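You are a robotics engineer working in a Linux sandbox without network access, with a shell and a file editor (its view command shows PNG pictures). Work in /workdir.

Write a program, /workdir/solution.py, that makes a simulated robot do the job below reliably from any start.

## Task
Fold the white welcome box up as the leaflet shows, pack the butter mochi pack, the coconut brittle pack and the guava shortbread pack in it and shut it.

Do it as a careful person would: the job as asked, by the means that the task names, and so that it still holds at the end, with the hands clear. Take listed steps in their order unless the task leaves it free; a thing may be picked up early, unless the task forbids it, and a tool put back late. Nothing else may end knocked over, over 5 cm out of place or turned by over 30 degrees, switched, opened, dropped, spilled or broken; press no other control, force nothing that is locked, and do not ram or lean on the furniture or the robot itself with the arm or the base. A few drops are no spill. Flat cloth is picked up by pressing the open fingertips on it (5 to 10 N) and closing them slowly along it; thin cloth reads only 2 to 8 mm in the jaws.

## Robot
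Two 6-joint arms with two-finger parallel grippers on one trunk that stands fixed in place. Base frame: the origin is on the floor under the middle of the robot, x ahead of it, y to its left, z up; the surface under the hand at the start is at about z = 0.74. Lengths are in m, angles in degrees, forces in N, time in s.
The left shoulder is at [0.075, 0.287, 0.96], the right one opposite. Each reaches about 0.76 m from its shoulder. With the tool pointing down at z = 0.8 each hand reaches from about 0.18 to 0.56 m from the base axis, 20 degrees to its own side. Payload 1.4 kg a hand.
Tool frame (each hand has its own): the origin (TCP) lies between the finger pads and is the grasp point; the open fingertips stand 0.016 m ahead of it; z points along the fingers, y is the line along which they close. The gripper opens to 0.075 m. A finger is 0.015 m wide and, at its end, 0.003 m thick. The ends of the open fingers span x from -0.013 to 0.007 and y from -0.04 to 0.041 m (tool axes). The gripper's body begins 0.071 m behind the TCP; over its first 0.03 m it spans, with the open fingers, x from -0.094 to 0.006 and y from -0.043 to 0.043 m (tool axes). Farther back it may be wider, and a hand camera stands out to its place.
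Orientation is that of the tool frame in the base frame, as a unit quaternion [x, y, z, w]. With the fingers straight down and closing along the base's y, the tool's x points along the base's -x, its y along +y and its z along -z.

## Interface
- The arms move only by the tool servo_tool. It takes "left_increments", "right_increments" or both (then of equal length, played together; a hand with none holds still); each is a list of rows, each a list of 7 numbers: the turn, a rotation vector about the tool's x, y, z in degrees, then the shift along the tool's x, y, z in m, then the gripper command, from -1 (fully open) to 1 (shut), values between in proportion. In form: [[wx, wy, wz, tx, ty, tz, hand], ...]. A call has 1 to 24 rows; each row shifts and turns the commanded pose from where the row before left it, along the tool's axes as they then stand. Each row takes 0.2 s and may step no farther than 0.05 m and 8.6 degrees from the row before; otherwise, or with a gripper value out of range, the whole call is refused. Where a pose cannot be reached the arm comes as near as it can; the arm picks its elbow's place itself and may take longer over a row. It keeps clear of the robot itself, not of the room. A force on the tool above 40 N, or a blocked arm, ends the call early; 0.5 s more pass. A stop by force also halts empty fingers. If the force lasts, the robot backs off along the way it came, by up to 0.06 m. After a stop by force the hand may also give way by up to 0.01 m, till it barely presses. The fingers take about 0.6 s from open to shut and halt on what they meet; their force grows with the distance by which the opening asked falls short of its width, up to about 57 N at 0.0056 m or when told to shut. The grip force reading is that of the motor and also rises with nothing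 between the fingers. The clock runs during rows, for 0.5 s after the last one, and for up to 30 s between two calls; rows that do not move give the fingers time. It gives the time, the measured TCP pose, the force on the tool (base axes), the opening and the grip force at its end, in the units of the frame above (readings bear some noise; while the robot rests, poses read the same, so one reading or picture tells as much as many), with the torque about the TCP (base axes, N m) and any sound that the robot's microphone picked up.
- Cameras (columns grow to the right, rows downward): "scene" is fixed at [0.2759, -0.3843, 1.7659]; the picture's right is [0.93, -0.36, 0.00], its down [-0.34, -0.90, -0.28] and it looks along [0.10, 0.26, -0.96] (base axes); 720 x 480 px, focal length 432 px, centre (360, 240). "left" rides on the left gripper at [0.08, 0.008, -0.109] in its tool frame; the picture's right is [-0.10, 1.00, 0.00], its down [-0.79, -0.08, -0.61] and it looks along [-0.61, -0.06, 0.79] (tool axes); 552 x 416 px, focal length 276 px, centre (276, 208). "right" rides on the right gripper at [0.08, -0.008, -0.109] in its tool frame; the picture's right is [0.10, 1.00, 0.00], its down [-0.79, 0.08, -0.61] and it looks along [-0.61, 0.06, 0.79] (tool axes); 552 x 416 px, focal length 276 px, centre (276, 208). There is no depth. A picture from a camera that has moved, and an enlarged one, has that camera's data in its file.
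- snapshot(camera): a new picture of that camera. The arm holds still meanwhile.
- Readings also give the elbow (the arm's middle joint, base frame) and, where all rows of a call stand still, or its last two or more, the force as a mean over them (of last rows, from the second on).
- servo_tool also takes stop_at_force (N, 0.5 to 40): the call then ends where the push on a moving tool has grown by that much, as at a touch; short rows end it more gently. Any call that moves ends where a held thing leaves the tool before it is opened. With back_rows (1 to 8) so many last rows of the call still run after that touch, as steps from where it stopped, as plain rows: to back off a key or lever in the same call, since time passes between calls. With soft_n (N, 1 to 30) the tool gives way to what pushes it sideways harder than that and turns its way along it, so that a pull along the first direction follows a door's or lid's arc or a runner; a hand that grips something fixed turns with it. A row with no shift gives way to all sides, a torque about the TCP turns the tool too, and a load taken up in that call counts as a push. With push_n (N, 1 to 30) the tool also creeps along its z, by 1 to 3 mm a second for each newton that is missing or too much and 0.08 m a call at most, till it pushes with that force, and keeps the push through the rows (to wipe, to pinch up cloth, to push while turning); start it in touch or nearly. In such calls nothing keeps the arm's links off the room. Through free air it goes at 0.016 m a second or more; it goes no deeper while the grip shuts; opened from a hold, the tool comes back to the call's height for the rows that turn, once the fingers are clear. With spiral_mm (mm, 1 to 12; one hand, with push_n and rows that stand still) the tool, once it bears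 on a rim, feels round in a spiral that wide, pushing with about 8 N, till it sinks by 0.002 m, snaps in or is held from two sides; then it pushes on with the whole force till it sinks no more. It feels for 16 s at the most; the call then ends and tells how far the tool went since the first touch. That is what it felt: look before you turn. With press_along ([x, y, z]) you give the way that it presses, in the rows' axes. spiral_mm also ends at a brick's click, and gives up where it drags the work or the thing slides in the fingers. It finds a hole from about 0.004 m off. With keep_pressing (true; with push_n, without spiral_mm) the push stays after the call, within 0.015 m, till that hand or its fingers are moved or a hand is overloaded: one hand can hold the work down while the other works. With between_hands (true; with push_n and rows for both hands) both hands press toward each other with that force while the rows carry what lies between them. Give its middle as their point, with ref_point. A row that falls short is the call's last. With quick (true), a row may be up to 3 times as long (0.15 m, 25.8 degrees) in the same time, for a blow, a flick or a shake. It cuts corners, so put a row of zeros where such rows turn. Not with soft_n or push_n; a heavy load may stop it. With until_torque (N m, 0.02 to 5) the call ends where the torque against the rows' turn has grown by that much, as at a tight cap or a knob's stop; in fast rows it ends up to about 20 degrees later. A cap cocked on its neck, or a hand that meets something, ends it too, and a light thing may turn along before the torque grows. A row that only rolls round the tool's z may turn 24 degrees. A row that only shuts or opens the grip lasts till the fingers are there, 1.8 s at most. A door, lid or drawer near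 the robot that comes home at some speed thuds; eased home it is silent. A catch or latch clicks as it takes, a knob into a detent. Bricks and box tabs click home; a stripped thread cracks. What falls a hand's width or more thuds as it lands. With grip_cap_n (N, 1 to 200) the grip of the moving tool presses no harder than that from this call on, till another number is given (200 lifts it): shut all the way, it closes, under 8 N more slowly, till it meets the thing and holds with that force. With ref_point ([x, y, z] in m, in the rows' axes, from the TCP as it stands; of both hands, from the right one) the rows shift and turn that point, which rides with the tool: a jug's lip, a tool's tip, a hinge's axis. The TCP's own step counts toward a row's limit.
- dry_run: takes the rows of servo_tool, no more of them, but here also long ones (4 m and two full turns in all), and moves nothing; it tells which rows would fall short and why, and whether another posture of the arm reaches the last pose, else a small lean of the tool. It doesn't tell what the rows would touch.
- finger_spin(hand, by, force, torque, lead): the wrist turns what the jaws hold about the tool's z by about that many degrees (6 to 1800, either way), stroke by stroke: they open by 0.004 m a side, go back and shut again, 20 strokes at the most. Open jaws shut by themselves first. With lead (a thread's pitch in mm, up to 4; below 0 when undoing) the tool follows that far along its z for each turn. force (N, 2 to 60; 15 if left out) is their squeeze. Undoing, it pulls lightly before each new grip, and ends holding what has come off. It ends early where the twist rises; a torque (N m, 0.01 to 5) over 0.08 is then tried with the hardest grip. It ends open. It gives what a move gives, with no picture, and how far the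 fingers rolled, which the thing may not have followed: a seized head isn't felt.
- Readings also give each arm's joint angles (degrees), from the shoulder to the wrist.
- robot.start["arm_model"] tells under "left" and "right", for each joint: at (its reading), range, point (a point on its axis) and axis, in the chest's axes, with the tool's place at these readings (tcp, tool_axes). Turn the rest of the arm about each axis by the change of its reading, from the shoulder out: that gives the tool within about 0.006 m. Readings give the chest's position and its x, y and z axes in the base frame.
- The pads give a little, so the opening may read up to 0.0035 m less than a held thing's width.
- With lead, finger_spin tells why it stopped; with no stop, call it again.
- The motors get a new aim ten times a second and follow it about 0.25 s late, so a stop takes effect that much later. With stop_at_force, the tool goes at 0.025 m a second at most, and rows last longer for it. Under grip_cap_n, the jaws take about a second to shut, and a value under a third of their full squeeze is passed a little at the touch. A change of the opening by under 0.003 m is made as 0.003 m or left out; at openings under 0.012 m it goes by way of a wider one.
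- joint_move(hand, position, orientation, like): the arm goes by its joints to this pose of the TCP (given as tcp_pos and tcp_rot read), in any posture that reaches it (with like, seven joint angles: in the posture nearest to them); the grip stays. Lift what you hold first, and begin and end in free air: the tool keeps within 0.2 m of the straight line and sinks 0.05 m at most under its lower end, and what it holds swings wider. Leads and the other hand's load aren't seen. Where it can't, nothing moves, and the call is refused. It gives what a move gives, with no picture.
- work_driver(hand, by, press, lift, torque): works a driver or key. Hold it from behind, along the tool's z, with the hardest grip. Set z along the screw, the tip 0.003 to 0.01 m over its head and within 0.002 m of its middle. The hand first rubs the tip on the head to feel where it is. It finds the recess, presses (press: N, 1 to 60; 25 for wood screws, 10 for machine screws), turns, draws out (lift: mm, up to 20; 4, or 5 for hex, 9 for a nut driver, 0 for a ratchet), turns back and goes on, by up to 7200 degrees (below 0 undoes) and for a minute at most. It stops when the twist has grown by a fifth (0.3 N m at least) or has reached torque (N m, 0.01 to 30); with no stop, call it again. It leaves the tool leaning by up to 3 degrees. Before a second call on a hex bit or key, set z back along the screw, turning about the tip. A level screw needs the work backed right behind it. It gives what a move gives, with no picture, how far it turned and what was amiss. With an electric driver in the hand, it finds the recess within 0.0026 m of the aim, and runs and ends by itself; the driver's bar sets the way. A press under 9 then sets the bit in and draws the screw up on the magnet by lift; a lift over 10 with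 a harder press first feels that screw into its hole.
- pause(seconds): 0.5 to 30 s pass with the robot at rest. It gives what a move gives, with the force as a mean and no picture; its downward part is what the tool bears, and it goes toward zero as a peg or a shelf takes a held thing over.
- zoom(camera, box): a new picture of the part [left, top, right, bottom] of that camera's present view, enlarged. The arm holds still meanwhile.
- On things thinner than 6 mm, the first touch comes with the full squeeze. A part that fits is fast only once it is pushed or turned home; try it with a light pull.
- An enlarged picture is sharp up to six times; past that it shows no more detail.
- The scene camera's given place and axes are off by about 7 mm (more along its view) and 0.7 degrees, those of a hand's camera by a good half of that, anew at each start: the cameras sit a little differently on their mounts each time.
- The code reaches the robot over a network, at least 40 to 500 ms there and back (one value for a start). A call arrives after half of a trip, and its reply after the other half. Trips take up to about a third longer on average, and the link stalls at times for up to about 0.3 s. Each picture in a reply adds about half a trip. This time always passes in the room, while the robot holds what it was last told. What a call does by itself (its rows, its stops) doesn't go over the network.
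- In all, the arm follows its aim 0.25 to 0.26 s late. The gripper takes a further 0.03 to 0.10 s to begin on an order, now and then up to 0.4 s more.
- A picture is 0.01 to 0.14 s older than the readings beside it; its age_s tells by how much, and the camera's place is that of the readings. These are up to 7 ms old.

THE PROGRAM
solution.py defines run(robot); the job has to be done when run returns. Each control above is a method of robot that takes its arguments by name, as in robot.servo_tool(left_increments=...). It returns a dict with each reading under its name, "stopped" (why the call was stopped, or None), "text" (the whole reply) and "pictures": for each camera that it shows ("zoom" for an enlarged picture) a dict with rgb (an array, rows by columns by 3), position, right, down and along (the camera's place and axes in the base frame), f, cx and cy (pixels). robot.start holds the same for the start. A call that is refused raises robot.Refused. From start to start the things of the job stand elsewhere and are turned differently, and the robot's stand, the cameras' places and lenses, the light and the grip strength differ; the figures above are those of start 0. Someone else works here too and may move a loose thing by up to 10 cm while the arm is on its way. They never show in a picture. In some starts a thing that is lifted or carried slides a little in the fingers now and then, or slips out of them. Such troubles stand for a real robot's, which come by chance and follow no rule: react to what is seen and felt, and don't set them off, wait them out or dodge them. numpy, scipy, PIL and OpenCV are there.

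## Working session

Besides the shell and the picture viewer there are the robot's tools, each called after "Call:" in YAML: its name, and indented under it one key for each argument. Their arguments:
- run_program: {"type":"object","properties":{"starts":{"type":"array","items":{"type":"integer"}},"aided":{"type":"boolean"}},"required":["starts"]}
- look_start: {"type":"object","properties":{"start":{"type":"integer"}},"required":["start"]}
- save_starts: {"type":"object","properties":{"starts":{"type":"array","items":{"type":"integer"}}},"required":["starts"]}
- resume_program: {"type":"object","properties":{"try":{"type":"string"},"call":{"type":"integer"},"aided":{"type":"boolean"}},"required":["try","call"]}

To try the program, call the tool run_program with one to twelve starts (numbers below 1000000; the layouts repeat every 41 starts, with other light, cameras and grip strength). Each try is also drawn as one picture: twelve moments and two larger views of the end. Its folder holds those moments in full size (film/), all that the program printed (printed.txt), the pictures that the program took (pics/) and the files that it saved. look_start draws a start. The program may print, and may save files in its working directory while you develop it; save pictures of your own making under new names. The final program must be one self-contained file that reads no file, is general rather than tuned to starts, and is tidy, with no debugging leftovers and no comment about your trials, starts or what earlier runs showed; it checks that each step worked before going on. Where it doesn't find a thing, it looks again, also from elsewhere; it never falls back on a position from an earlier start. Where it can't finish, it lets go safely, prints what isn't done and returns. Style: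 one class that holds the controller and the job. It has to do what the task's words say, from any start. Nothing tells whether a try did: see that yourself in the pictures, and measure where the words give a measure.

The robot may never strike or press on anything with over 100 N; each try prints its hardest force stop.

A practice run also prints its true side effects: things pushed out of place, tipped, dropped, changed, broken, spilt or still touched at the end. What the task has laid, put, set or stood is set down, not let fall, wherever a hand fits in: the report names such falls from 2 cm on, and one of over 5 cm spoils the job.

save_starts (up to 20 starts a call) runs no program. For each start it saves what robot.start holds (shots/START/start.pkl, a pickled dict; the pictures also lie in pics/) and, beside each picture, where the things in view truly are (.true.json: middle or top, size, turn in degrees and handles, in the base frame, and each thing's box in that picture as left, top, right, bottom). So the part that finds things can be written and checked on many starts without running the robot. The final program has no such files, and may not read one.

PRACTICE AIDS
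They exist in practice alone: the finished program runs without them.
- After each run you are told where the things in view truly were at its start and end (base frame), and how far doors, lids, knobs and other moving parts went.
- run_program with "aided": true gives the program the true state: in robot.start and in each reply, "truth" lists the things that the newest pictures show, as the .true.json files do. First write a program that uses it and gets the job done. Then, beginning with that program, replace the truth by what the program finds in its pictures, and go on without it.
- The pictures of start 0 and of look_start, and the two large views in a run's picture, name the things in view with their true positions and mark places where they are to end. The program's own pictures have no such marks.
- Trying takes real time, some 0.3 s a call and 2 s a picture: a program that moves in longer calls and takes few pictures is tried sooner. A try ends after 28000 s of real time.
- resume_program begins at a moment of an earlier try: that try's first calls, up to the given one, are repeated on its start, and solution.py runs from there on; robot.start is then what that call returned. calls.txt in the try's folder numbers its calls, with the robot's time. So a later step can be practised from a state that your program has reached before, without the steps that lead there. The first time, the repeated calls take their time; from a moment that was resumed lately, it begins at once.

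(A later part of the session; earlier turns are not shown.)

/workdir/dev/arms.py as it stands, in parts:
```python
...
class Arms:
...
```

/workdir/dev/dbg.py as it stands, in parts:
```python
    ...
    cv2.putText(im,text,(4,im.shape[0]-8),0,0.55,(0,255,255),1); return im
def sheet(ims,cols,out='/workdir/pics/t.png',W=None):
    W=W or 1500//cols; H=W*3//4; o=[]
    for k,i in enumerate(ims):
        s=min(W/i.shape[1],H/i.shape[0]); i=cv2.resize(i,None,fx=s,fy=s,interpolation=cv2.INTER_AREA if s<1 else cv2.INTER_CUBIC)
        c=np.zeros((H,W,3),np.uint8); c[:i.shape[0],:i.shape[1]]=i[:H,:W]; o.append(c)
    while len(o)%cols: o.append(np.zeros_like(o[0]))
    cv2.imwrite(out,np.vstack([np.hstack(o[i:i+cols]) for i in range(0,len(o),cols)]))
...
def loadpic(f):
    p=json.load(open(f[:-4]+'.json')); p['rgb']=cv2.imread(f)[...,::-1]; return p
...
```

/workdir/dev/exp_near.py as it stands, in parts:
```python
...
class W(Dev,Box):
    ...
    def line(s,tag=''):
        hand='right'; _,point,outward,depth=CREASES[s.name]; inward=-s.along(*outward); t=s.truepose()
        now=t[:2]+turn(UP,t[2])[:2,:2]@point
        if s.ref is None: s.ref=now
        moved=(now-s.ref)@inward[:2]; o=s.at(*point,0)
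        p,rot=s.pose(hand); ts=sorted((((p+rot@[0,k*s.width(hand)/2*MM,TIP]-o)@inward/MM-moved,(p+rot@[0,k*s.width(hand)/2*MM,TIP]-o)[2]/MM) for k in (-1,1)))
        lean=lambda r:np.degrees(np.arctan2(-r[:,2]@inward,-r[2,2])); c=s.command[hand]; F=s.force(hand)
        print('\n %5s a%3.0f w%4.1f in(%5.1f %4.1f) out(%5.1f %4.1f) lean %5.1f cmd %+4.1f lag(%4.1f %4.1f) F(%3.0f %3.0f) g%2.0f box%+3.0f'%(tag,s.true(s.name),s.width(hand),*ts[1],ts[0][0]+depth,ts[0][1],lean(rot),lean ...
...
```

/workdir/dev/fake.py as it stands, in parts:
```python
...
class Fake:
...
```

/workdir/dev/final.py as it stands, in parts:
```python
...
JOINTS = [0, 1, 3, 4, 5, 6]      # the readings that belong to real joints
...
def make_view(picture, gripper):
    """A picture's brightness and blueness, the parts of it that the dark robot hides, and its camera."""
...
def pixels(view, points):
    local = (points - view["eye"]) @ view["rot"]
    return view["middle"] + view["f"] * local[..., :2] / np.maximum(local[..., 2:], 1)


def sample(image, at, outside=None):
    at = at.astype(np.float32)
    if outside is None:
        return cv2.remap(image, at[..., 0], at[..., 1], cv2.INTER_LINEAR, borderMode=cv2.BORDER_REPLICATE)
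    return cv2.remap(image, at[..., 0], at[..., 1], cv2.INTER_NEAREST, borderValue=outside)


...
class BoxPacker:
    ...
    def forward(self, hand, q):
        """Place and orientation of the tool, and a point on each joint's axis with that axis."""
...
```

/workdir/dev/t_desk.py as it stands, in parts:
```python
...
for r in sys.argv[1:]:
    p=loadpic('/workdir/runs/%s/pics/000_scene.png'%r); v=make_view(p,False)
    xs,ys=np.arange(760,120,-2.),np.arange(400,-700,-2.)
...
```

View /workdir/pics/t2.png

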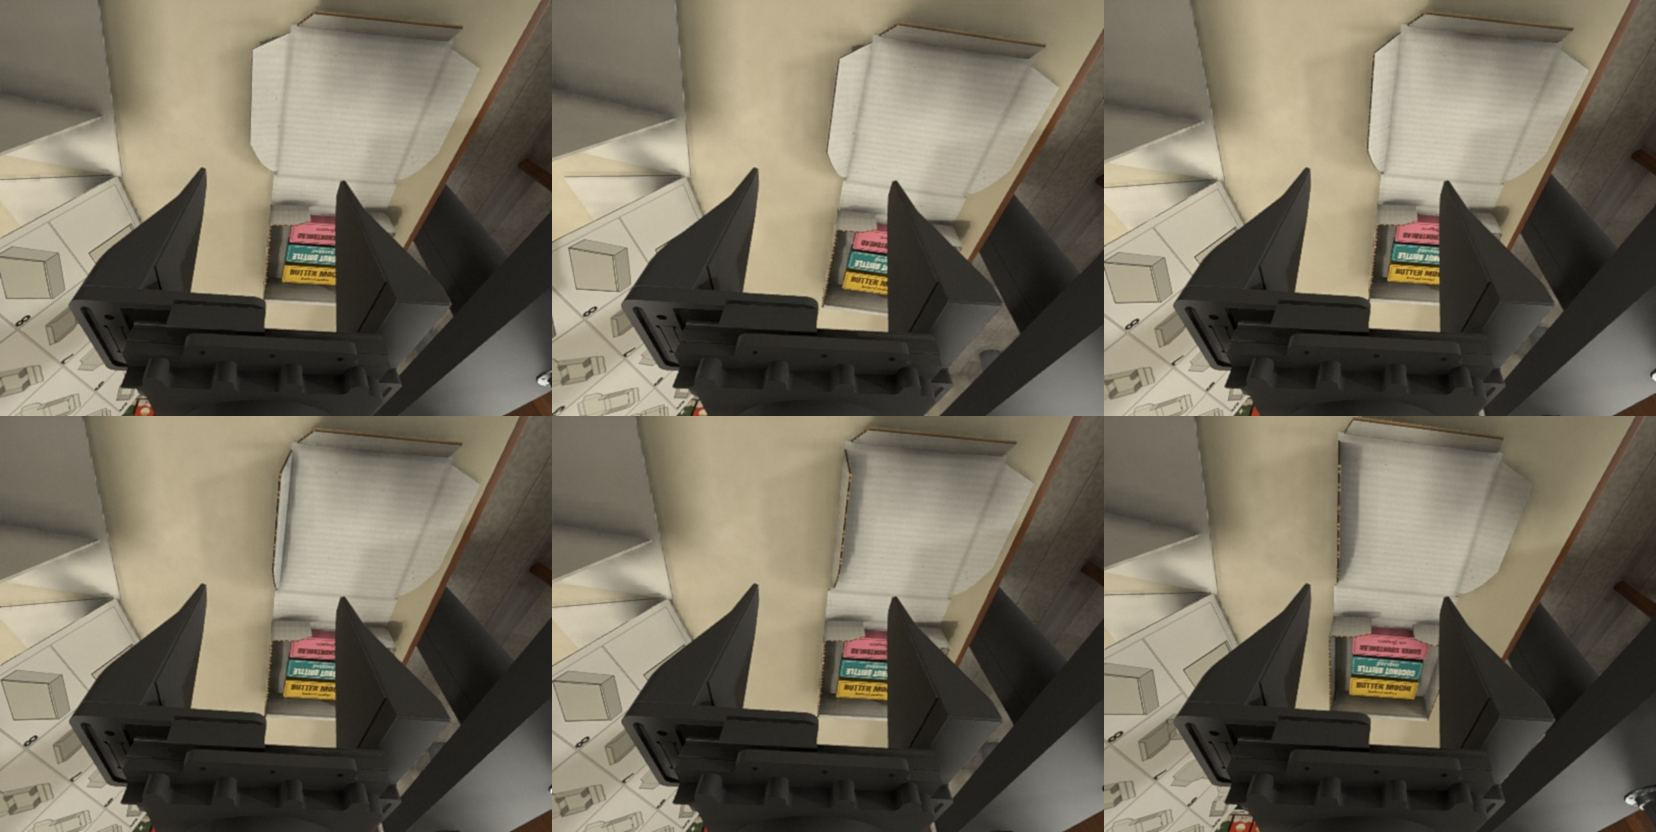

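```bash
cd /workdir/dev; cat > t_desk2.py <<'E'
from dbg import *
import sys
ims=[]
for r in sys.argv[1:]:
    p=loadpic('/workdir/runs/%s/pics/000_scene.png'%r); v=make_view(p,False)
    xs,ys=np.arange(860,160,-2.),np.arange(350,-750,-2.)
    P=np.stack(np.broadcast_arrays(xs[:,None],ys[None],740.),-1); at=pixels(v,P)
    im=sample(np.ascontiguousarray(p['rgb'][...,::-1]),at).copy()
    for x in (200,250,300,350,550,600,650,700,750):
        for y0 in range(0,im.shape[1],40): cv2.line(im,(y0,int((860-x)/2)),(y0+6,int((860-x)/2)),(0,255,0),1)
        cv2.putText(im,str(x),(2,int((860-x)/2)),0,0.4,(0,255,255),1)
    cv2.putText(im,r,(4,14),0,0.5,(0,255,255),1); ims.append(im)
cv2.imwrite('/workdir/pics/t.png',np.vstack([np.hstack(ims[i:i+3]) for i in range(0,len(ims),3)]))
E
python t_desk2.py 122_start150 122_start432 121_start121 122_start348 122_start148 121_start124 122_start156 121_start125 121_start128; grep -n "depth\|inboard" arms.py box.py | grep -v "depth \*\|depth)" | cut -c1-170
```

```text
arms.py:37:        self.depth = 0.605
arms.py:38:        self.inboard = 0.42
arms.py:105:                return q, min(spare, np.degrees(q[2]) - STRETCHED, (self.depth - points[4, 0]) / MM / 2)
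arms.py:260:    def touch(self, hand, depth=28, step=1.2):
arms.py:264:        for _ in range(int(depth / step)):
arms.py:381:            self.depth = max(0.605, place[0] * MM + 0.12)
arms.py:382:            self.inboard = np.clip(place[0] * MM + 0.03, 0.42, 0.49)
box.py:44:        _, point, outward, depth = CREASES[name]
box.py:62:                leant = pose(lean, depth, *grip)
box.py:99:                    if before < depth + inset + 2.5 or not flat:
box.py:249:        hand, first, depth = "right", min(self.angle(name) - 8, 80), CREASES[name][3]
box.py:253:            radius, points = depth - np.interp(angle, (70, 135), (18, 12 + lower)), finger_points() @ rot.T
box.py:254:            points = points[points @ out < (depth + 1 - radius) * MM + max(0, np.min(points @ out))]
box.py:338:        self.row = max(rows, key=lambda row: min(6, *(self.gap([x, row, 180]) for x in (400, self.inboard / MM)))) * MM
box.py:340:        self.crease("right side", self.inboard, 135, 4, 62)
box.py:657:        for name, x in (("left lid wing", 0.41), ("right lid wing", max(0.445, self.inboard - 0.01))):
```

View /workdir/pics/t.png

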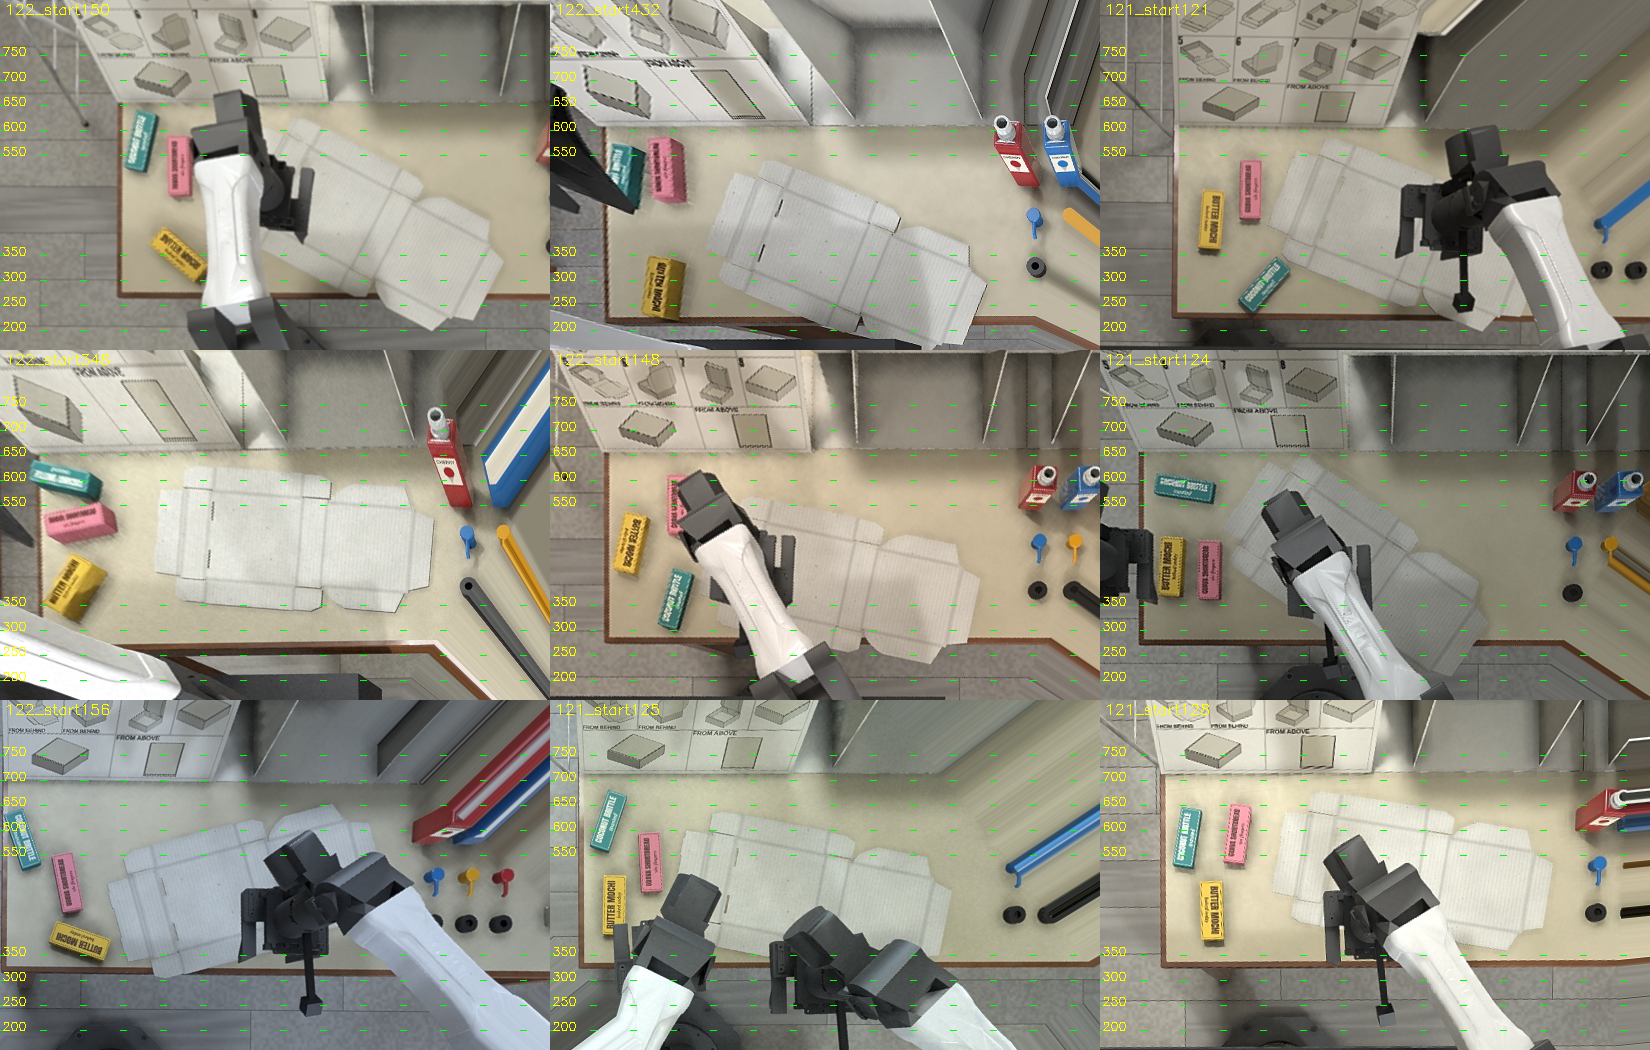

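```bash
cd /workdir/dev; cat > t_desk3.py <<'E'
from dbg import *
import sys
ims=[]
for n in sys.argv[2:]:
    p=loadpic('/workdir/runs/%s/pics/%s_right.png'%(sys.argv[1],n)); v=make_view(p,False)
    xs,ys=np.arange(800,220,-2.),np.arange(-50,-650,-2.)
    P=np.stack(np.broadcast_arrays(xs[:,None],ys[None],740.),-1); at=pixels(v,P)
    im=sample(np.ascontiguousarray(p['rgb'][...,::-1]),at,(0,0,0)).copy()
    for x in (250,300,600,650,700,750):
        for y0 in range(0,im.shape[1],40): cv2.line(im,(y0,int((800-x)/2)),(y0+6,int((800-x)/2)),(0,255,0),1)
        cv2.putText(im,str(x),(2,int((800-x)/2)),0,0.4,(0,255,255),1)
    cv2.putText(im,n,(40,14),0,0.5,(0,255,255),1); ims.append(im)
while len(ims)%5: ims.append(ims[0]*0)
cv2.imwrite('/workdir/pics/t.png',np.vstack([np.hstack(ims[i:i+5]) for i in range(0,len(ims),5)]))
E
python t_desk3.py 122_start150 067 088 122 155 189 1191 1228 1265 1296 1332 1371 1387 1420 1453 1470
```

```text
(no output)
```

View /workdir/pics/t.png

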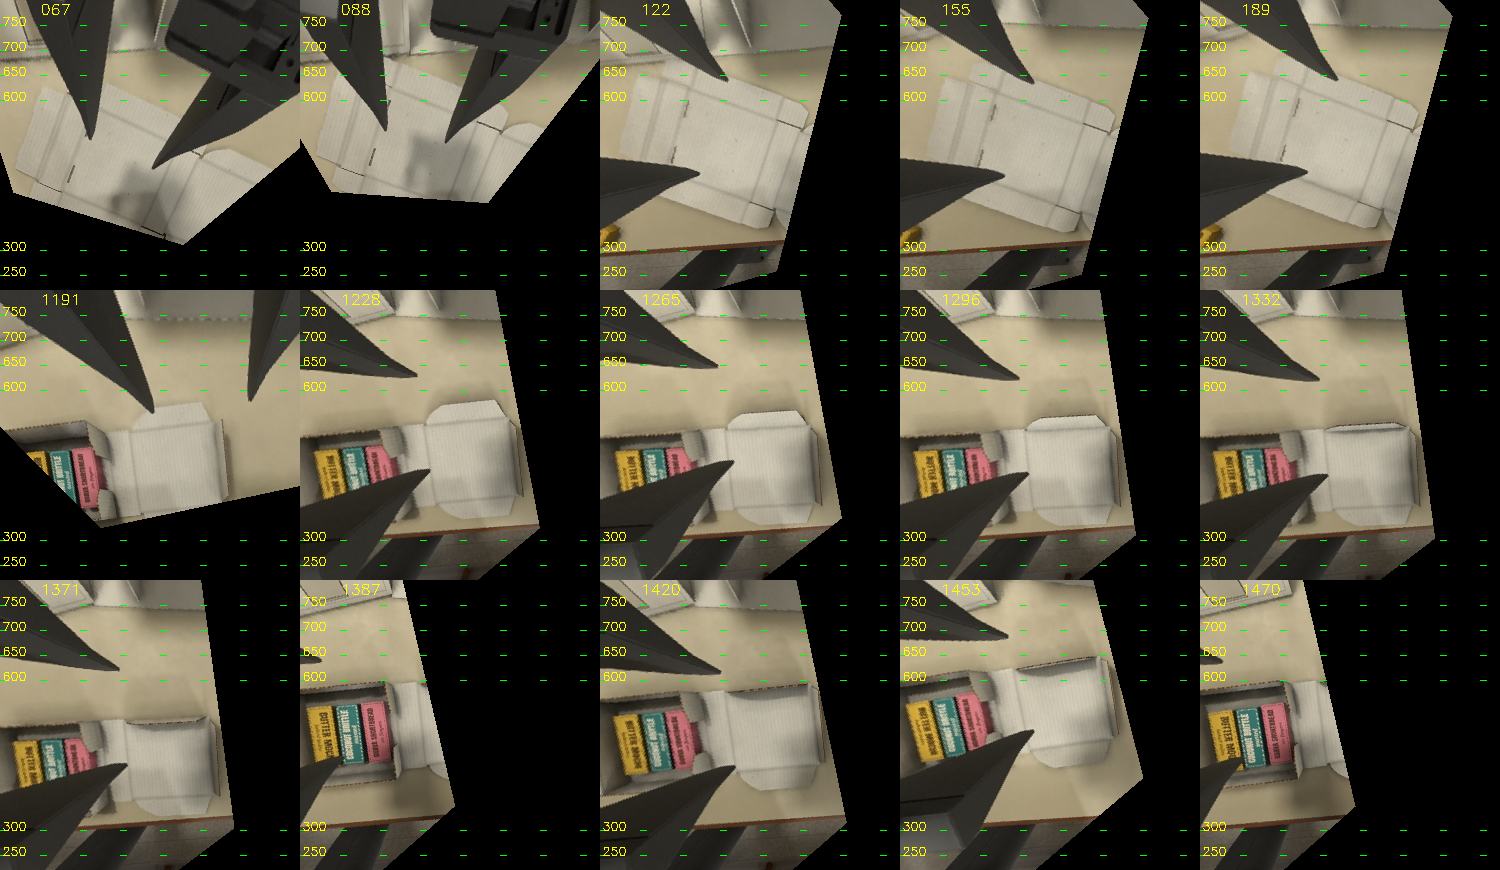

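```bash
cd /workdir; for r in "70 98" "100 128" "130 159" "1324 1353" "1356 1386"; do set -- $r; awk -v a=$1 -v b=$2 '$1>=a && $1<=b {printf "%s:%.1f%s ", $1, $2-p, ($4=="servo_tool"?"":substr($4,1,2))} {p=$2}' runs/122_start150/calls.txt; echo; echo; done; cat dev/fake.py; cat dev/t_stat.py | head -40; ls runs | grep -E "^(119|120)_"
```

```text
70:0.1sn 71:1.8 72:1.0 73:1.0 74:0.9 75:1.0 76:0.8 77:0.7 78:0.8 79:0.8 80:1.5 81:0.7 82:1.0 83:1.5 84:1.0 85:1.1 86:0.8 87:0.8 88:0.7 89:0.8 90:1.3 91:1.5 92:4.6pa 93:2.5 94:1.8 95:3.0 96:0.1sn 97:2.8 98:0.1sn 

100:0.0sn 101:1.9 102:0.7 103:1.0 104:1.0 105:0.9 106:0.8 107:0.8 108:0.8 109:0.7 110:0.8 111:1.4 112:0.7 113:1.0 114:0.9 115:0.8 116:1.3 117:1.3 118:1.3 119:1.3 120:1.3 121:0.7 122:1.1 123:2.2 124:1.8 125:3.4 126:0.1sn 127:2.9 128:0.0sn 

130:0.0sn 131:1.8 132:0.8 133:1.0 134:0.9 135:1.0 136:0.8 137:0.7 138:0.8 139:0.8 140:0.7 141:1.4 142:0.8 143:1.3 144:1.0 145:5.8 146:1.0 147:1.3 148:1.3 149:1.3 150:1.2 151:0.8 152:1.3 153:1.6 154:2.2 155:1.8 156:3.4 157:0.1sn 158:3.0 159:0.1sn 

1324:0.1sn 1325:1.9 1326:0.7 1327:1.0 1328:1.0 1329:0.9 1330:0.8 1331:0.8 1332:0.7 1333:1.5 1334:0.8 1335:1.0 1336:1.0 1337:1.0 1338:1.0 1339:1.2 1340:0.8 1341:1.3 1342:1.9 1343:0.8 1344:1.2 1345:1.3 1346:4.6pa 1347:2.6 1348:1.7 1349:5.5 1350:3.0 1351:0.0sn 1352:3.2 1353:0.0sn 

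1356:0.1sn 1357:1.9 1358:0.8 1359:1.0 1360:1.0 1361:0.9 1362:0.8 1363:0.8 1364:0.7 1365:0.8 1366:0.8 1367:0.7 1368:1.4 1369:0.8 1370:0.9 1371:1.0 1372:1.3 1373:1.3 1374:1.3 1375:1.3 1376:1.3 1377:1.4 1378:0.7 1379:1.6 1380:0.8 1381:2.0 1382:5.5 1383:3.1 1384:0.1sn 1385:4.0 1386:0.1sn 

"""Kinematic stand-in: checks rows and joint limits only."""
from box import *
from dbg import shot
import traceback
class Fake:
    class Refused(Exception): pass
    def __init__(s,n):
        s.start,s.T=shot(n); s.kin=Arms(s); s.r={k:v for k,v in s.start.items() if k!='pictures'}; s.r.update(stopped=None,text='')
        s.kin.reading=s.r; s.kin.depth=9; s.kin.flaws={h:np.zeros(18) for h in HANDS}; s.cmd={h:s.kin.read(h) for h in HANDS}; s.n=0; s.rows=0; s.floor=0.7425; s.least=42; s.path=[]
    def servo_tool(s,**kw):
        s.n+=1; s.r=dict(s.r,text='')
        for h in HANDS:
            rows=kw.get(h+'_increments')
            if not rows: continue
            assert len(rows)<=24; p,rot=s.cmd[h]; q=np.radians(np.array(s.r[h+'_joint angles'])[JOINTS]); s.rows+=len(rows)
            for i,row in enumerate(rows):
                assert np.linalg.norm(row[:3])<=8.6 and np.linalg.norm(row[3:6])<=0.05 and abs(row[6])<=1,row
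                p=p+rot@row[3:6]; rot=rot@spin(row[:3]); q,m=s.kin.inverse(h,p,rot,q); s.path.append((h,p,rot,q))
                if m<1.0:
                    print('!!',h,'call',s.n,'row',i,'of',len(rows),'margin %.1f'%m,np.degrees(q).round(),p.round(3),[f.name for f in traceback.extract_stack()[-7:-2]][::-1])
                    if m<-46: raise RuntimeError('far out of reach')
                    if m<-29: s.r['text']=h+' hand out of reach'; p,rot=s.kin.forward(h,q)[:2]; break
            s.cmd[h]=p,rot; ja=np.zeros(7); ja[JOINTS]=np.degrees(q); tip=(p+rot[:,2]*TIP)[2]
            s.r.update({h+'_tcp_pos':p,h+'_tcp_rot':Rotation.from_matrix(rot).as_quat(),h+'_joint angles':ja,h+'_force':[0,0,min(26,max(0,(s.floor-tip)*4000))],h+'_grip_width':max((1-row[6])*0.0375,min(s.least*MM,s.r[h+'_grip_width']))})
        return s.r
    def pause(s,seconds): return s.r
class Dry:
    def note(s,*w): pass
    def state(s,*w): pass
    def error(s,hand,q,flaws=None): return np.zeros(3),np.eye(3)
    def view(s,hand): pass
    at_ear=False
    def fold_ear(s,*a): s.at_ear=True; super().fold_ear(*a); s.at_ear=False
    def spot_packs(s,view):
        for k in PACKS:
            t=s.robot.T[k]; s.places.setdefault(k,np.r_[np.array(t["centre"][:2])/MM,t["yaw"]+90])
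        return set(PACKS)
    def fit(s,view,loose): return s.shape,{1:1},1
    def measure(s,hand,spots,ranges,*a):
        import arms; arms.agreement=lambda *a:(0,0); arms.breadth=lambda *a:0; old=s.shape.copy(); super().measure(hand,spots,{k:(0,1) for k in ranges},*a); s.shape=old
        for n in ranges:
            a=s.angle(n); s.shape=s.bent({n:(92 if s.at_ear else -30) if "ear" in n else 35 if n=="front wall" else (25 if a<5 else 55 if not s.again else 90) if n=="back wall" else (8 if a<5 else 44 if not s.again else [70,90][s.again-1]) if n=="lid" else 80 if 40<a<50 else 20 if a<9 else 45 if a<30 else 95})
        if "lid" in ranges and old[2+PANELS.index("lid")]>50: s.again+=1
    again=0
    def touch(s,hand,**k): return s.pose(hand)[0][2]-4*MM
def dry(cls,n):
    j=type('D',(Dry,cls),{})(Fake(n)); T=j.robot.T['box']; j.shape[:3]=*np.array(T['centre'][:2])/MM,T['yaw']%360
    j.depth=max(j.depth,j.shape[0]*MM+0.12)
    j.inboard=np.clip(j.shape[0]*MM+0.03,0.42,0.495)
    for h in HANDS: j.park(h)
    return j
import re,sys,glob
for run in sys.argv[1:]:
  for d in sorted(glob.glob('/workdir/runs/%s_start*'%run)):
    t=open(d+'/log.txt').read()
    errs=[m[0] for m in re.finditer(r'M (?:\w+=-?\d+[+-]\d+ ?)+',t) if any(abs(int(e))>7 for e in re.findall(r'\d([+-]\d+)',m[0]))]
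    w=re.search(r'== fold_wings.*',t); roll=t[t.find('== reach_under'):t.find('== roll_front')]
    print(d.split('start')[1].rjust(3),' '.join(re.findall(r'(?:lf|llw|rlw)=\d+',w[0])) if w else '', '| roll',re.findall(r' 0:\d+,(\d+,\d+),[\d,]+/(w\d+)',roll),len(re.findall(' 101:|^101:',roll,flags=re.M)),'|',' '.join(errs))
119_start101
119_start102
119_start104
119_start112
119_start113
119_start114
119_start142
119_start143
119_start145
119_start183
119_start186
119_start227
120_start115
120_start116
120_start117
120_start224
120_start225
120_start265
120_start266
120_start268
120_start306
120_start309
120_start350
120_start391
```

```bash
cd /workdir/dev; head -c 900 ../runs/120_start115/readings.txt | head -2; cat > t_stops.py <<'E'
from fake import *
import glob,re,sys
j=Arms(Fake(0))
def load(d):
    out=[]
    for l in open(d+'/readings.txt'):
        h=l.split()[:4]; v=[np.array(eval(x)) for x in re.findall(r'\[[^\]]*\]',l)[:6]]
        w=float(re.findall(r'\] ([\d.e-]+) ',l)[0]); out.append(dict(n=int(h[0]),kind=h[1],t=float(h[2]),rows=int(h[3]),p=v[0]*1000,q=np.radians(v[1][JOINTS]),f=v[2],w=w*1000,stop=not l.strip().endswith('None'),why=l.strip()[-60:]))
    return out
if __name__=='__main__':
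  for run in sys.argv[1:]:
    for d in sorted(glob.glob('/workdir/runs/%s_start*'%run)):
        R=load(d)
        for i,r in enumerate(R):
            if r['stop'] and 'left the tool' not in r['why']:
                W=lambda r:j.forward('right',r['q'])[2][4]*1000
                lean=lambda r:np.degrees(np.arcsin(j.forward('right',r['q'])[1][2,1]))
                print(d[-3:],r['n'],'t%d'%r['t'],'rows',r['rows'],'p',R[i-1]['p'].round(),'lean %d'%lean(R[i-1]),'w%d'%R[i-1]['w'],'|F|',[int(np.linalg.norm(x['f'])) for x in R[i-4:i+1]],'F',R[i-1]['f'].round(),'dp',(r['p']-R[i-1]['p']).round(),'wx %d>%d'%(W(R[i-1])[0],W(r)[0]),'dt %.1f'%(r['t']-R[i-1]['t']))
E
python t_stops.py 119 120
```

```text
1 servo_tool 3.3 13 [0.2593, -0.0851, 1.0167] [41.3, 11.8, 0.0, 83.2, 84.7, 89.6, 41.1] [1.0, 0.3, 1.1] 0.075 [0.2512, 0.4213, 0.9717] [-31.5, -0.9, 0.0, 107.2, 73.1, 90.1, -4.5] [-3.1, -1.5, -1.3] 0.075 None
2 servo_tool 7.9 19 [0.2515, -0.4212, 0.9735] [-31.3, -0.9, 0.0, 106.9, 73.4, 90.2, -4.4] [-1.9, 1.7, -1.3] 0.075 [0.2513, 0.4214, 0.9718] [-31.5, -0.9, 0.0, 107.2, 73.1, 90.1, -4.5] [-2.4, -1.3, -1.3] 0.075 None
101 586 t1036 rows 14 p [325. -80. 831.] lean 1 w40 |F| [3, 3, 3, 2, 1] F [ 1. -1. -2.] dp [ 0. -0. -0.] wx 359>359 dt 2.6
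101 1101 t1853 rows 2 p [ 413. -260.  744.] lean -38 w18 |F| [20, 20, 21, 22, 7] F [ 4. -0. 22.] dp [19. -2. 13.] wx 340>380 dt 1.4
101 1103 t1860 rows 12 p [ 431. -262.  756.] lean -31 w10 |F| [21, 22, 7, 7, 9] F [-0.  2.  7.] dp [24. -3. 10.] wx 379>418 dt 3.3
102 367 t630 rows 1 p [ 497. -159.  756.] lean -5 w63 |F| [25, 25, 27, 27, 9] F [ 6.  4. 27.] dp [3. 2. 7.] wx 515>498 dt 1.7
102 442 t730 rows 1 p [ 479. -158.  763.] lean -25 w54 |F| [26, 26, 20, 22, 3] F [ 8.  3. 21.] dp [9. 1. 7.] wx 438>436 dt 0.9
102 1042 t1627 rows 2 p [433. -49. 797.] lean 1 w57 |F| [5, 13, 23, 29, 2] F [ 4.  2. 30.] dp [-3. -1. -1.] wx 513>514 dt 1.3
102 1079 t1695 rows 1 p [436. -35. 794.] lean 1 w57 |F| [11, 22, 30, 38, 2] F [ 1.  0. 38.] dp [-1. -2.  3.] wx 514>514 dt 0.9
102 1127 t1766 rows 2 p [438. -12. 798.] lean 1 w57 |F| [6, 11, 23, 29, 13] F [-0. -0. 29.] dp [2. 2. 7.] wx 515>516 dt 1.3
102 1128 t1767 rows 4 p [440. -10. 806.] lean 2 w57 |F| [11, 23, 29, 13, 14] F [ 0. -0. 14.] dp [-0. -0.  0.] wx 516>514 dt 1.4
102 1139 t1788 rows 2 p [437. -12. 798.] lean 1 w57 |F| [2, 11, 25, 30, 13] F [-1. -1. 30.] dp [1. 1. 8.] wx 516>516 dt 1.3
102 1140 t1790 rows 4 p [438. -11. 805.] lean 1 w57 |F| [11, 25, 30, 13, 15] F [-3. -1. 13.] dp [-3. -2. -1.] wx 516>516 dt 1.5
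102 1152 t1811 rows 1 p [437. -14. 795.] lean 0 w57 |F| [11, 22, 28, 35, 16] F [-2. -1. 35.] dp [ 0. -0.  9.] wx 518>519 dt 1.0
102 1544 t2372 rows 2 p [ 398. -297.  755.] lean -29 w25 |F| [20, 19, 32, 18, 15] F [ 4.  3. 18.] dp [15.  0.  6.] wx 351>386 dt 1.1
104 390 t618 rows 2 p [ 457. -172.  774.] lean -38 w53 |F| [28, 28, 32, 37, 9] F [-6.  3. 37.] dp [ 9.  2. 14.] wx 377>370 dt 1.1
112 426 t656 rows 1 p [ 464. -228.  753.] lean -25 w42 |F| [18, 17, 18, 17, 3] F [ 6. -1. 16.] dp [7. 1. 5.] wx 430>430 dt 0.8
113 282 t595 rows 2 p [ 453. -229.  756.] lean 24 w17 |F| [18, 21, 22, 32, 6] F [-21.  -4.  25.] dp [5. 2. 4.] wx 556>561 dt 1.8
113 369 t750 rows 1 p [ 512. -234.  759.] lean -9 w59 |F| [24, 26, 29, 28, 9] F [ 6.  2. 28.] dp [5. 1. 9.] wx 521>507 dt 1.7
114 1134 t1623 rows 2 p [ 422. -331.  752.] lean -43 w18 |F| [20, 21, 22, 24, 5] F [ 7.  3. 23.] dp [22. -3. 15.] wx 336>365 dt 1.0
114 1136 t1630 rows 13 p [ 443. -334.  766.] lean -41 w11 |F| [22, 24, 5, 3, 11] F [1. 1. 3.] dp [21. -2.  7.] wx 365>411 dt 2.8
142 676 t1123 rows 14 p [322. -78. 832.] lean 1 w40 |F| [3, 4, 2, 2, 1] F [-0.  0. -2.] dp [0. 0. 0.] wx 354>354 dt 2.5
145 1108 t1790 rows 2 p [ 454. -287.  770.] lean -28 w53 |F| [24, 29, 29, 36, 11] F [-0.  7. 36.] dp [11. -1. 12.] wx 409>403 dt 1.1
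145 1162 t1874 rows 2 p [ 472. -304.  770.] lean 38 w44 |F| [27, 28, 37, 34, 7] F [-0. -4. 34.] dp [ 9. -1. 14.] wx 399>387 dt 1.3
145 1163 t1876 rows 5 p [ 481. -304.  784.] lean 47 w38 |F| [28, 37, 34, 7, 6] F [-2. -2.  7.] dp [-6.  0.  6.] wx 387>365 dt 2.2
145 1164 t1878 rows 5 p [ 475. -304.  790.] lean 53 w25 |F| [37, 34, 7, 6, 3] F [-1. -0.  7.] dp [-0. -1.  2.] wx 365>361 dt 1.9
145 1165 t1880 rows 6 p [ 475. -305.  792.] lean 55 w16 |F| [34, 7, 6, 3, 9] F [-0.  0.  3.] dp [-11.   1. -19.] wx 361>389 dt 1.9
145 1167 t1885 rows 12 p [ 464. -304.  773.] lean 39 w9 |F| [6, 3, 9, 9, 15] F [-4. -0.  9.] dp [10.  2.  3.] wx 390>406 dt 1.6
145 1230 t1981 rows 2 p [ 448. -292.  768.] lean -20 w61 |F| [23, 23, 28, 28, 17] F [ 1.  3. 28.] dp [ 4.  0. 13.] wx 428>402 dt 1.6
145 1231 t1983 rows 4 p [ 452. -291.  781.] lean -31 w57 |F| [23, 28, 28, 17, 11] F [-5.  2. 17.] dp [0. 0. 5.] wx 402>375 dt 1.8
145 1282 t2063 rows 2 p [ 478. -303.  770.] lean 31 w51 |F| [24, 28, 29, 35, 7] F [-1. -3. 35.] dp [ 9.  0. 14.] wx 426>409 dt 1.3
145 1283 t2065 rows 5 p [ 487. -303.  784.] lean 40 w45 |F| [28, 29, 35, 7, 5] F [-3.  0.  7.] dp [-13.   1.   2.] wx 409>368 dt 2.2
145 1284 t2068 rows 5 p [ 474. -302.  786.] lean 51 w35 |F| [29, 35, 7, 5, 7] F [-0.  0.  5.] dp [ 1. -2.  5.] wx 368>363 dt 2.1
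145 1285 t2069 rows 5 p [ 474. -304.  790.] lean 54 w25 |F| [35, 7, 5, 7, 5] F [-2. -1.  7.] dp [-13.   1. -14.] wx 363>356 dt 1.8
145 1286 t2071 rows 6 p [ 462. -302.  776.] lean 51 w15 |F| [7, 5, 7, 5, 12] F [0. 0. 5.] dp [ 4.  2. -3.] wx 356>387 dt 1.9
145 1288 t2077 rows 12 p [ 466. -301.  773.] lean 41 w10 |F| [7, 5, 12, 12, 16] F [-4. -1. 11.] dp [11.  3.  3.] wx 387>403 dt 1.6
145 1348 t2165 rows 2 p [ 440. -287.  771.] lean -28 w56 |F| [23, 28, 29, 35, 10] F [-0.  5. 35.] dp [ 9. -0. 13.] wx 397>385 dt 1.3
145 1401 t2247 rows 2 p [ 470. -304.  771.] lean 39 w43 |F| [27, 28, 36, 33, 5] F [-2. -3. 33.] dp [12. -0. 16.] wx 395>389 dt 1.1
145 1402 t2249 rows 5 p [ 481. -304.  786.] lean 46 w37 |F| [28, 36, 33, 5, 8] F [-1. -1.  5.] dp [-7. -2.  4.] wx 389>364 dt 2.1
145 1403 t2251 rows 5 p [ 474. -306.  790.] lean 53 w24 |F| [36, 33, 5, 8, 4] F [-3.  2.  8.] dp [-4.  2. -3.] wx 364>359 dt 2.0
145 1404 t2253 rows 6 p [ 470. -304.  787.] lean 53 w15 |F| [33, 5, 8, 4, 10] F [-4. -0.  3.] dp [ -7.   2. -14.] wx 359>388 dt 1.9
145 1406 t2258 rows 12 p [ 462. -303.  773.] lean 39 w10 |F| [8, 4, 10, 10, 14] F [-4. -0. 10.] dp [10.  3.  3.] wx 389>402 dt 1.6
145 1466 t2351 rows 2 p [ 444. -291.  768.] lean -20 w62 |F| [23, 23, 28, 28, 19] F [ 0.  4. 29.] dp [ 3.  0. 13.] wx 424>399 dt 1.6
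145 1470 t2358 rows 2 p [ 414. -284.  769.] lean -44 w30 |F| [19, 35, 30, 26, 10] F [12.  1. 24.] dp [16. -1. 17.] wx 326>330 dt 2.0
145 1471 t2360 rows 6 p [ 430. -285.  786.] lean -49 w22 |F| [35, 30, 26, 10, 16] F [-2.  0. 10.] dp [  0.  -2. -14.] wx 330>376 dt 2.1
145 1519 t2436 rows 2 p [ 468. -302.  770.] lean 32 w55 |F| [28, 28, 32, 35, 7] F [ 2. -3. 36.] dp [10. -0. 15.] wx 414>399 dt 1.6
145 1522 t2440 rows 2 p [ 451. -302.  764.] lean 34 w27 |F| [35, 7, 36, 30, 6] F [ 3. -2. 31.] dp [18.  1. 11.] wx 389>404 dt 1.2
145 1554 t2491 rows 2 p [ 444. -293.  772.] lean -31 w54 |F| [26, 27, 35, 38, 10] F [ 1.  5. 38.] dp [13.  0. 12.] wx 390>391 dt 1.1
145 1557 t2495 rows 2 p [ 429. -292.  766.] lean -34 w27 |F| [38, 10, 35, 32, 7] F [ 2.  4. 32.] dp [17. -2. 10.] wx 366>383 dt 1.2
145 1589 t2540 rows 2 p [ 419. -293.  772.] lean -31 w54 |F| [29, 29, 33, 38, 12] F [ 1.  6. 38.] dp [14. -0. 12.] wx 370>371 dt 1.1
145 1592 t2544 rows 2 p [ 405. -291.  766.] lean -34 w27 |F| [38, 12, 29, 32, 7] F [ 2.  5. 32.] dp [19. -2. 12.] wx 346>363 dt 1.1
145 1797 t2888 rows 2 p [ 422. -306.  752.] lean -29 w23 |F| [17, 19, 29, 34, 7] F [-23.   0.  25.] dp [2. 0. 3.] wx 540>543 dt 1.6
183 660 t1237 rows 14 p [322. -81. 832.] lean 2 w40 |F| [3, 3, 1, 3, 0] F [-1. -2. -2.] dp [0. 0. 0.] wx 356>357 dt 2.7
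183 768 t1414 rows 1 p [ 232. -423.  972.] lean 0 w75 |F| [0, 0, 0, 0, 2] F [0. 0. 0.] dp [-0. -0.  0.] wx 313>313 dt 1.3
186 157 t289 rows 1 p [ 360. -143.  758.] lean 36 w44 |F| [21, 24, 21, 21, 6] F [-11.   1.  18.] dp [14.  8.  5.] wx 496>515 dt 1.3
186 159 t297 rows 11 p [ 376. -137.  761.] lean 37 w41 |F| [21, 21, 6, 3, 6] F [1. 1. 3.] dp [70. 36.  5.] wx 515>568 dt 2.4
186 432 t698 rows 2 p [ 278. -230.  757.] lean 11 w0 |F| [2, 1, 3, 3, 15] F [-1. -0.  3.] dp [-4.  3. -1.] wx 346>345 dt 1.3
186 1108 t1790 rows 2 p [ 462. -297.  770.] lean -29 w53 |F| [24, 28, 28, 39, 10] F [-1.  5. 39.] dp [ 9. -1. 14.] wx 414>400 dt 1.3
186 1109 t1793 rows 5 p [ 472. -297.  785.] lean -38 w48 |F| [28, 28, 39, 10, 7] F [-3.  2. 10.] dp [-12.   1.   2.] wx 400>361 dt 2.2
186 1110 t1795 rows 5 p [ 459. -297.  787.] lean -48 w39 |F| [28, 39, 10, 7, 4] F [-2.  0.  7.] dp [-7. -0. -1.] wx 361>345 dt 2.0
186 1111 t1797 rows 5 p [ 453. -297.  786.] lean -52 w29 |F| [39, 10, 7, 4, 5] F [-1. -1.  4.] dp [-5. -2. -7.] wx 345>341 dt 1.9
186 1112 t1799 rows 6 p [ 447. -298.  779.] lean -51 w19 |F| [10, 7, 4, 5, 5] F [-1. -1.  6.] dp [ 4. -2. -4.] wx 341>375 dt 2.0
186 1114 t1804 rows 12 p [ 452. -300.  775.] lean -39 w9 |F| [4, 5, 5, 6, 12] F [-2.  1.  6.] dp [ 9. -3.  3.] wx 376>389 dt 1.5
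186 1174 t1888 rows 2 p [ 419. -300.  770.] lean -25 w62 |F| [25, 29, 29, 38, 11] F [ 0.  6. 38.] dp [ 9.  0. 12.] wx 388>377 dt 1.4
186 1178 t1894 rows 2 p [ 397. -294.  766.] lean -34 w26 |F| [11, 33, 28, 28, 8] F [12.  4. 26.] dp [18. -3. 10.] wx 339>357 dt 1.2
186 1360 t2204 rows 2 p [ 441. -289.  754.] lean 26 w34 |F| [21, 17, 19, 28, 6] F [-19.  -2.  22.] dp [12. -1.  2.] wx 547>556 dt 1.5
186 1361 t2206 rows 3 p [ 453. -290.  756.] lean 24 w25 |F| [17, 19, 28, 6, 8] F [4. 3. 4.] dp [ 3.  0. -2.] wx 556>558 dt 1.5
227 1128 t1607 rows 2 p [ 468. -284.  770.] lean -29 w53 |F| [25, 28, 29, 34, 9] F [ 1.  5. 34.] dp [ 8.  0. 15.] wx 419>397 dt 1.2
227 1130 t1609 rows 2 p [ 452. -282.  771.] lean -43 w39 |F| [29, 34, 9, 32, 5] F [ 8.  1. 32.] dp [16. -0. 19.] wx 363>365 dt 0.7
227 1131 t1611 rows 5 p [ 468. -282.  790.] lean -49 w28 |F| [34, 9, 32, 5, 11] F [ 0. -2.  6.] dp [-17.  -2. -12.] wx 365>345 dt 1.9
227 1132 t1613 rows 6 p [ 451. -284.  778.] lean -50 w16 |F| [9, 32, 5, 11, 6] F [-4. -1. 10.] dp [ 7. -2. -4.] wx 345>383 dt 1.8
227 1134 t1618 rows 12 p [ 457. -286.  774.] lean -38 w8 |F| [5, 11, 6, 6, 14] F [-2. -1.  6.] dp [15. -3.  4.] wx 383>404 dt 1.6
227 1161 t1648 rows 2 p [ 438. -286.  767.] lean -23 w55 |F| [23, 24, 32, 32, 13] F [-1.  4. 32.] dp [ 7.  1. 13.] wx 413>394 dt 1.1
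227 1166 t1654 rows 2 p [ 405. -279.  762.] lean -47 w10 |F| [26, 27, 28, 28, 7] F [10.  2. 27.] dp [20. -4. 12.] wx 313>347 dt 1.2
227 1407 t2003 rows 2 p [ 421. -300.  758.] lean -28 w30 |F| [16, 17, 19, 31, 9] F [-21.  -0.  24.] dp [-1.  2.  9.] wx 540>541 dt 1.1
115 354 t603 rows 1 p [472. -78. 763.] lean -19 w53 |F| [27, 27, 27, 25, 8] F [ 1.  1. 25.] dp [ 8.  3. 10.] wx 443>429 dt 1.5
115 403 t666 rows 1 p [478. -76. 766.] lean -31 w41 |F| [27, 26, 26, 23, 4] F [ 4.  3. 23.] dp [10.  2.  8.] wx 418>420 dt 0.9
116 187 t334 rows 2 p [ 362. -138.  768.] lean 45 w44 |F| [25, 24, 23, 23, 5] F [-9. -2. 22.] dp [3. 0. 2.] wx 506>509 dt 1.5
116 1151 t1720 rows 2 p [ 409. -312.  750.] lean -40 w14 |F| [23, 25, 21, 20, 5] F [ 2.  0. 21.] dp [21. -1. 12.] wx 336>378 dt 1.4
117 293 t539 rows 1 p [481. -75. 761.] lean -17 w60 |F| [29, 27, 26, 25, 4] F [ 1. -0. 26.] dp [9. 2. 8.] wx 461>448 dt 1.4
117 1203 t2000 rows 2 p [ 396. -248.  747.] lean -40 w14 |F| [25, 17, 25, 21, 5] F [ 1.  3. 21.] dp [17.  1. 11.] wx 322>348 dt 1.4
224 780 t1376 rows 14 p [330. -77. 832.] lean 2 w40 |F| [3, 2, 4, 3, 2] F [ 2.  2. -2.] dp [0. 0. 0.] wx 365>365 dt 2.7
224 1239 t2116 rows 2 p [ 383. -263.  745.] lean -39 w12 |F| [23, 23, 23, 18, 5] F [ 4. -1. 18.] dp [15.  0. 10.] wx 312>339 dt 1.4
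265 694 t1198 rows 14 p [328. -78. 832.] lean 1 w40 |F| [3, 3, 5, 3, 0] F [ 0. -1. -3.] dp [ 0. -0. -0.] wx 359>359 dt 2.5
265 1181 t1962 rows 2 p [ 374. -250.  748.] lean -38 w14 |F| [22, 26, 24, 19, 6] F [ 4. -0. 19.] dp [16.  0. 10.] wx 311>348 dt 1.4
266 325 t551 rows 1 p [ 477. -153.  759.] lean -18 w55 |F| [28, 26, 25, 24, 6] F [ 4.  2. 24.] dp [9. 2. 9.] wx 455>440 dt 1.6
268 1288 t2238 rows 2 p [ 431. -313.  750.] lean -27 w15 |F| [22, 33, 34, 38, 8] F [-27.   1.  28.] dp [-2.  0.  6.] wx 546>547 dt 1.5
306 726 t1060 rows 14 p [323. -77. 835.] lean 2 w40 |F| [2, 0, 3, 6, 1] F [ 5.  4. -1.] dp [-0. -1. -0.] wx 357>357 dt 2.3
306 1168 t1650 rows 2 p [ 423. -252.  741.] lean -40 w12 |F| [24, 24, 25, 23, 5] F [ 4.  0. 23.] dp [20. -0. 15.] wx 344>372 dt 1.0
309 1125 t1906 rows 2 p [ 443. -303.  766.] lean 48 w22 |F| [26, 25, 25, 25, 7] F [ 7. -0. 24.] dp [16.  1. 21.] wx 344>344 dt 2.3
309 1323 t2243 rows 2 p [ 434. -297.  753.] lean -26 w25 |F| [20, 22, 29, 22, 8] F [-2. -3. 22.] dp [2. 0. 3.] wx 549>552 dt 1.4
350 1313 t2355 rows 2 p [ 429. -309.  751.] lean -27 w19 |F| [32, 29, 32, 32, 8] F [-20.   1.  25.] dp [2. 0. 4.] wx 545>548 dt 1.5
391 470 t858 rows 2 p [ 572. -227.  841.] lean 11 w0 |F| [0, 1, 5, 9, 2] F [-3.  0.  9.] dp [  5.   0. -10.] wx 590>585 dt 1.5
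391 1293 t2319 rows 2 p [ 432. -298.  749.] lean -27 w14 |F| [30, 26, 33, 37, 8] F [-25.  -0.  28.] dp [-2.  0.  6.] wx 548>548 dt 1.4
```

```bash
cd /workdir; cat > dev/stub_peek.py <<'E'
import sys; sys.path.insert(0,'/workdir/dev')
from fake import *
def run(robot):
    j=Arms(Fake(0)); r=robot.start
    q=np.radians(np.array(r['right_joint angles'])[JOINTS]); p,rot,pts,_=j.forward('right',q)
    print('t',r['t'],'tcp',r['right_tcp_pos'],'F',r['right_force'],'w',r['right_grip_width'],'stopped',r.get('stopped'))
    print('q',np.degrees(q).round(),'wrist',(pts[3:5]*1000).round(),'z axis',(rot[:,2]*100).round())
    print([l for l in r.get('text','').splitlines() if not l.startswith(('left_','right_','chest'))])
    robot.zoom(camera='scene',box=[330,90,690,330])
E
cp dev/stub_peek.py solution.py
```

```text
(no output)
```

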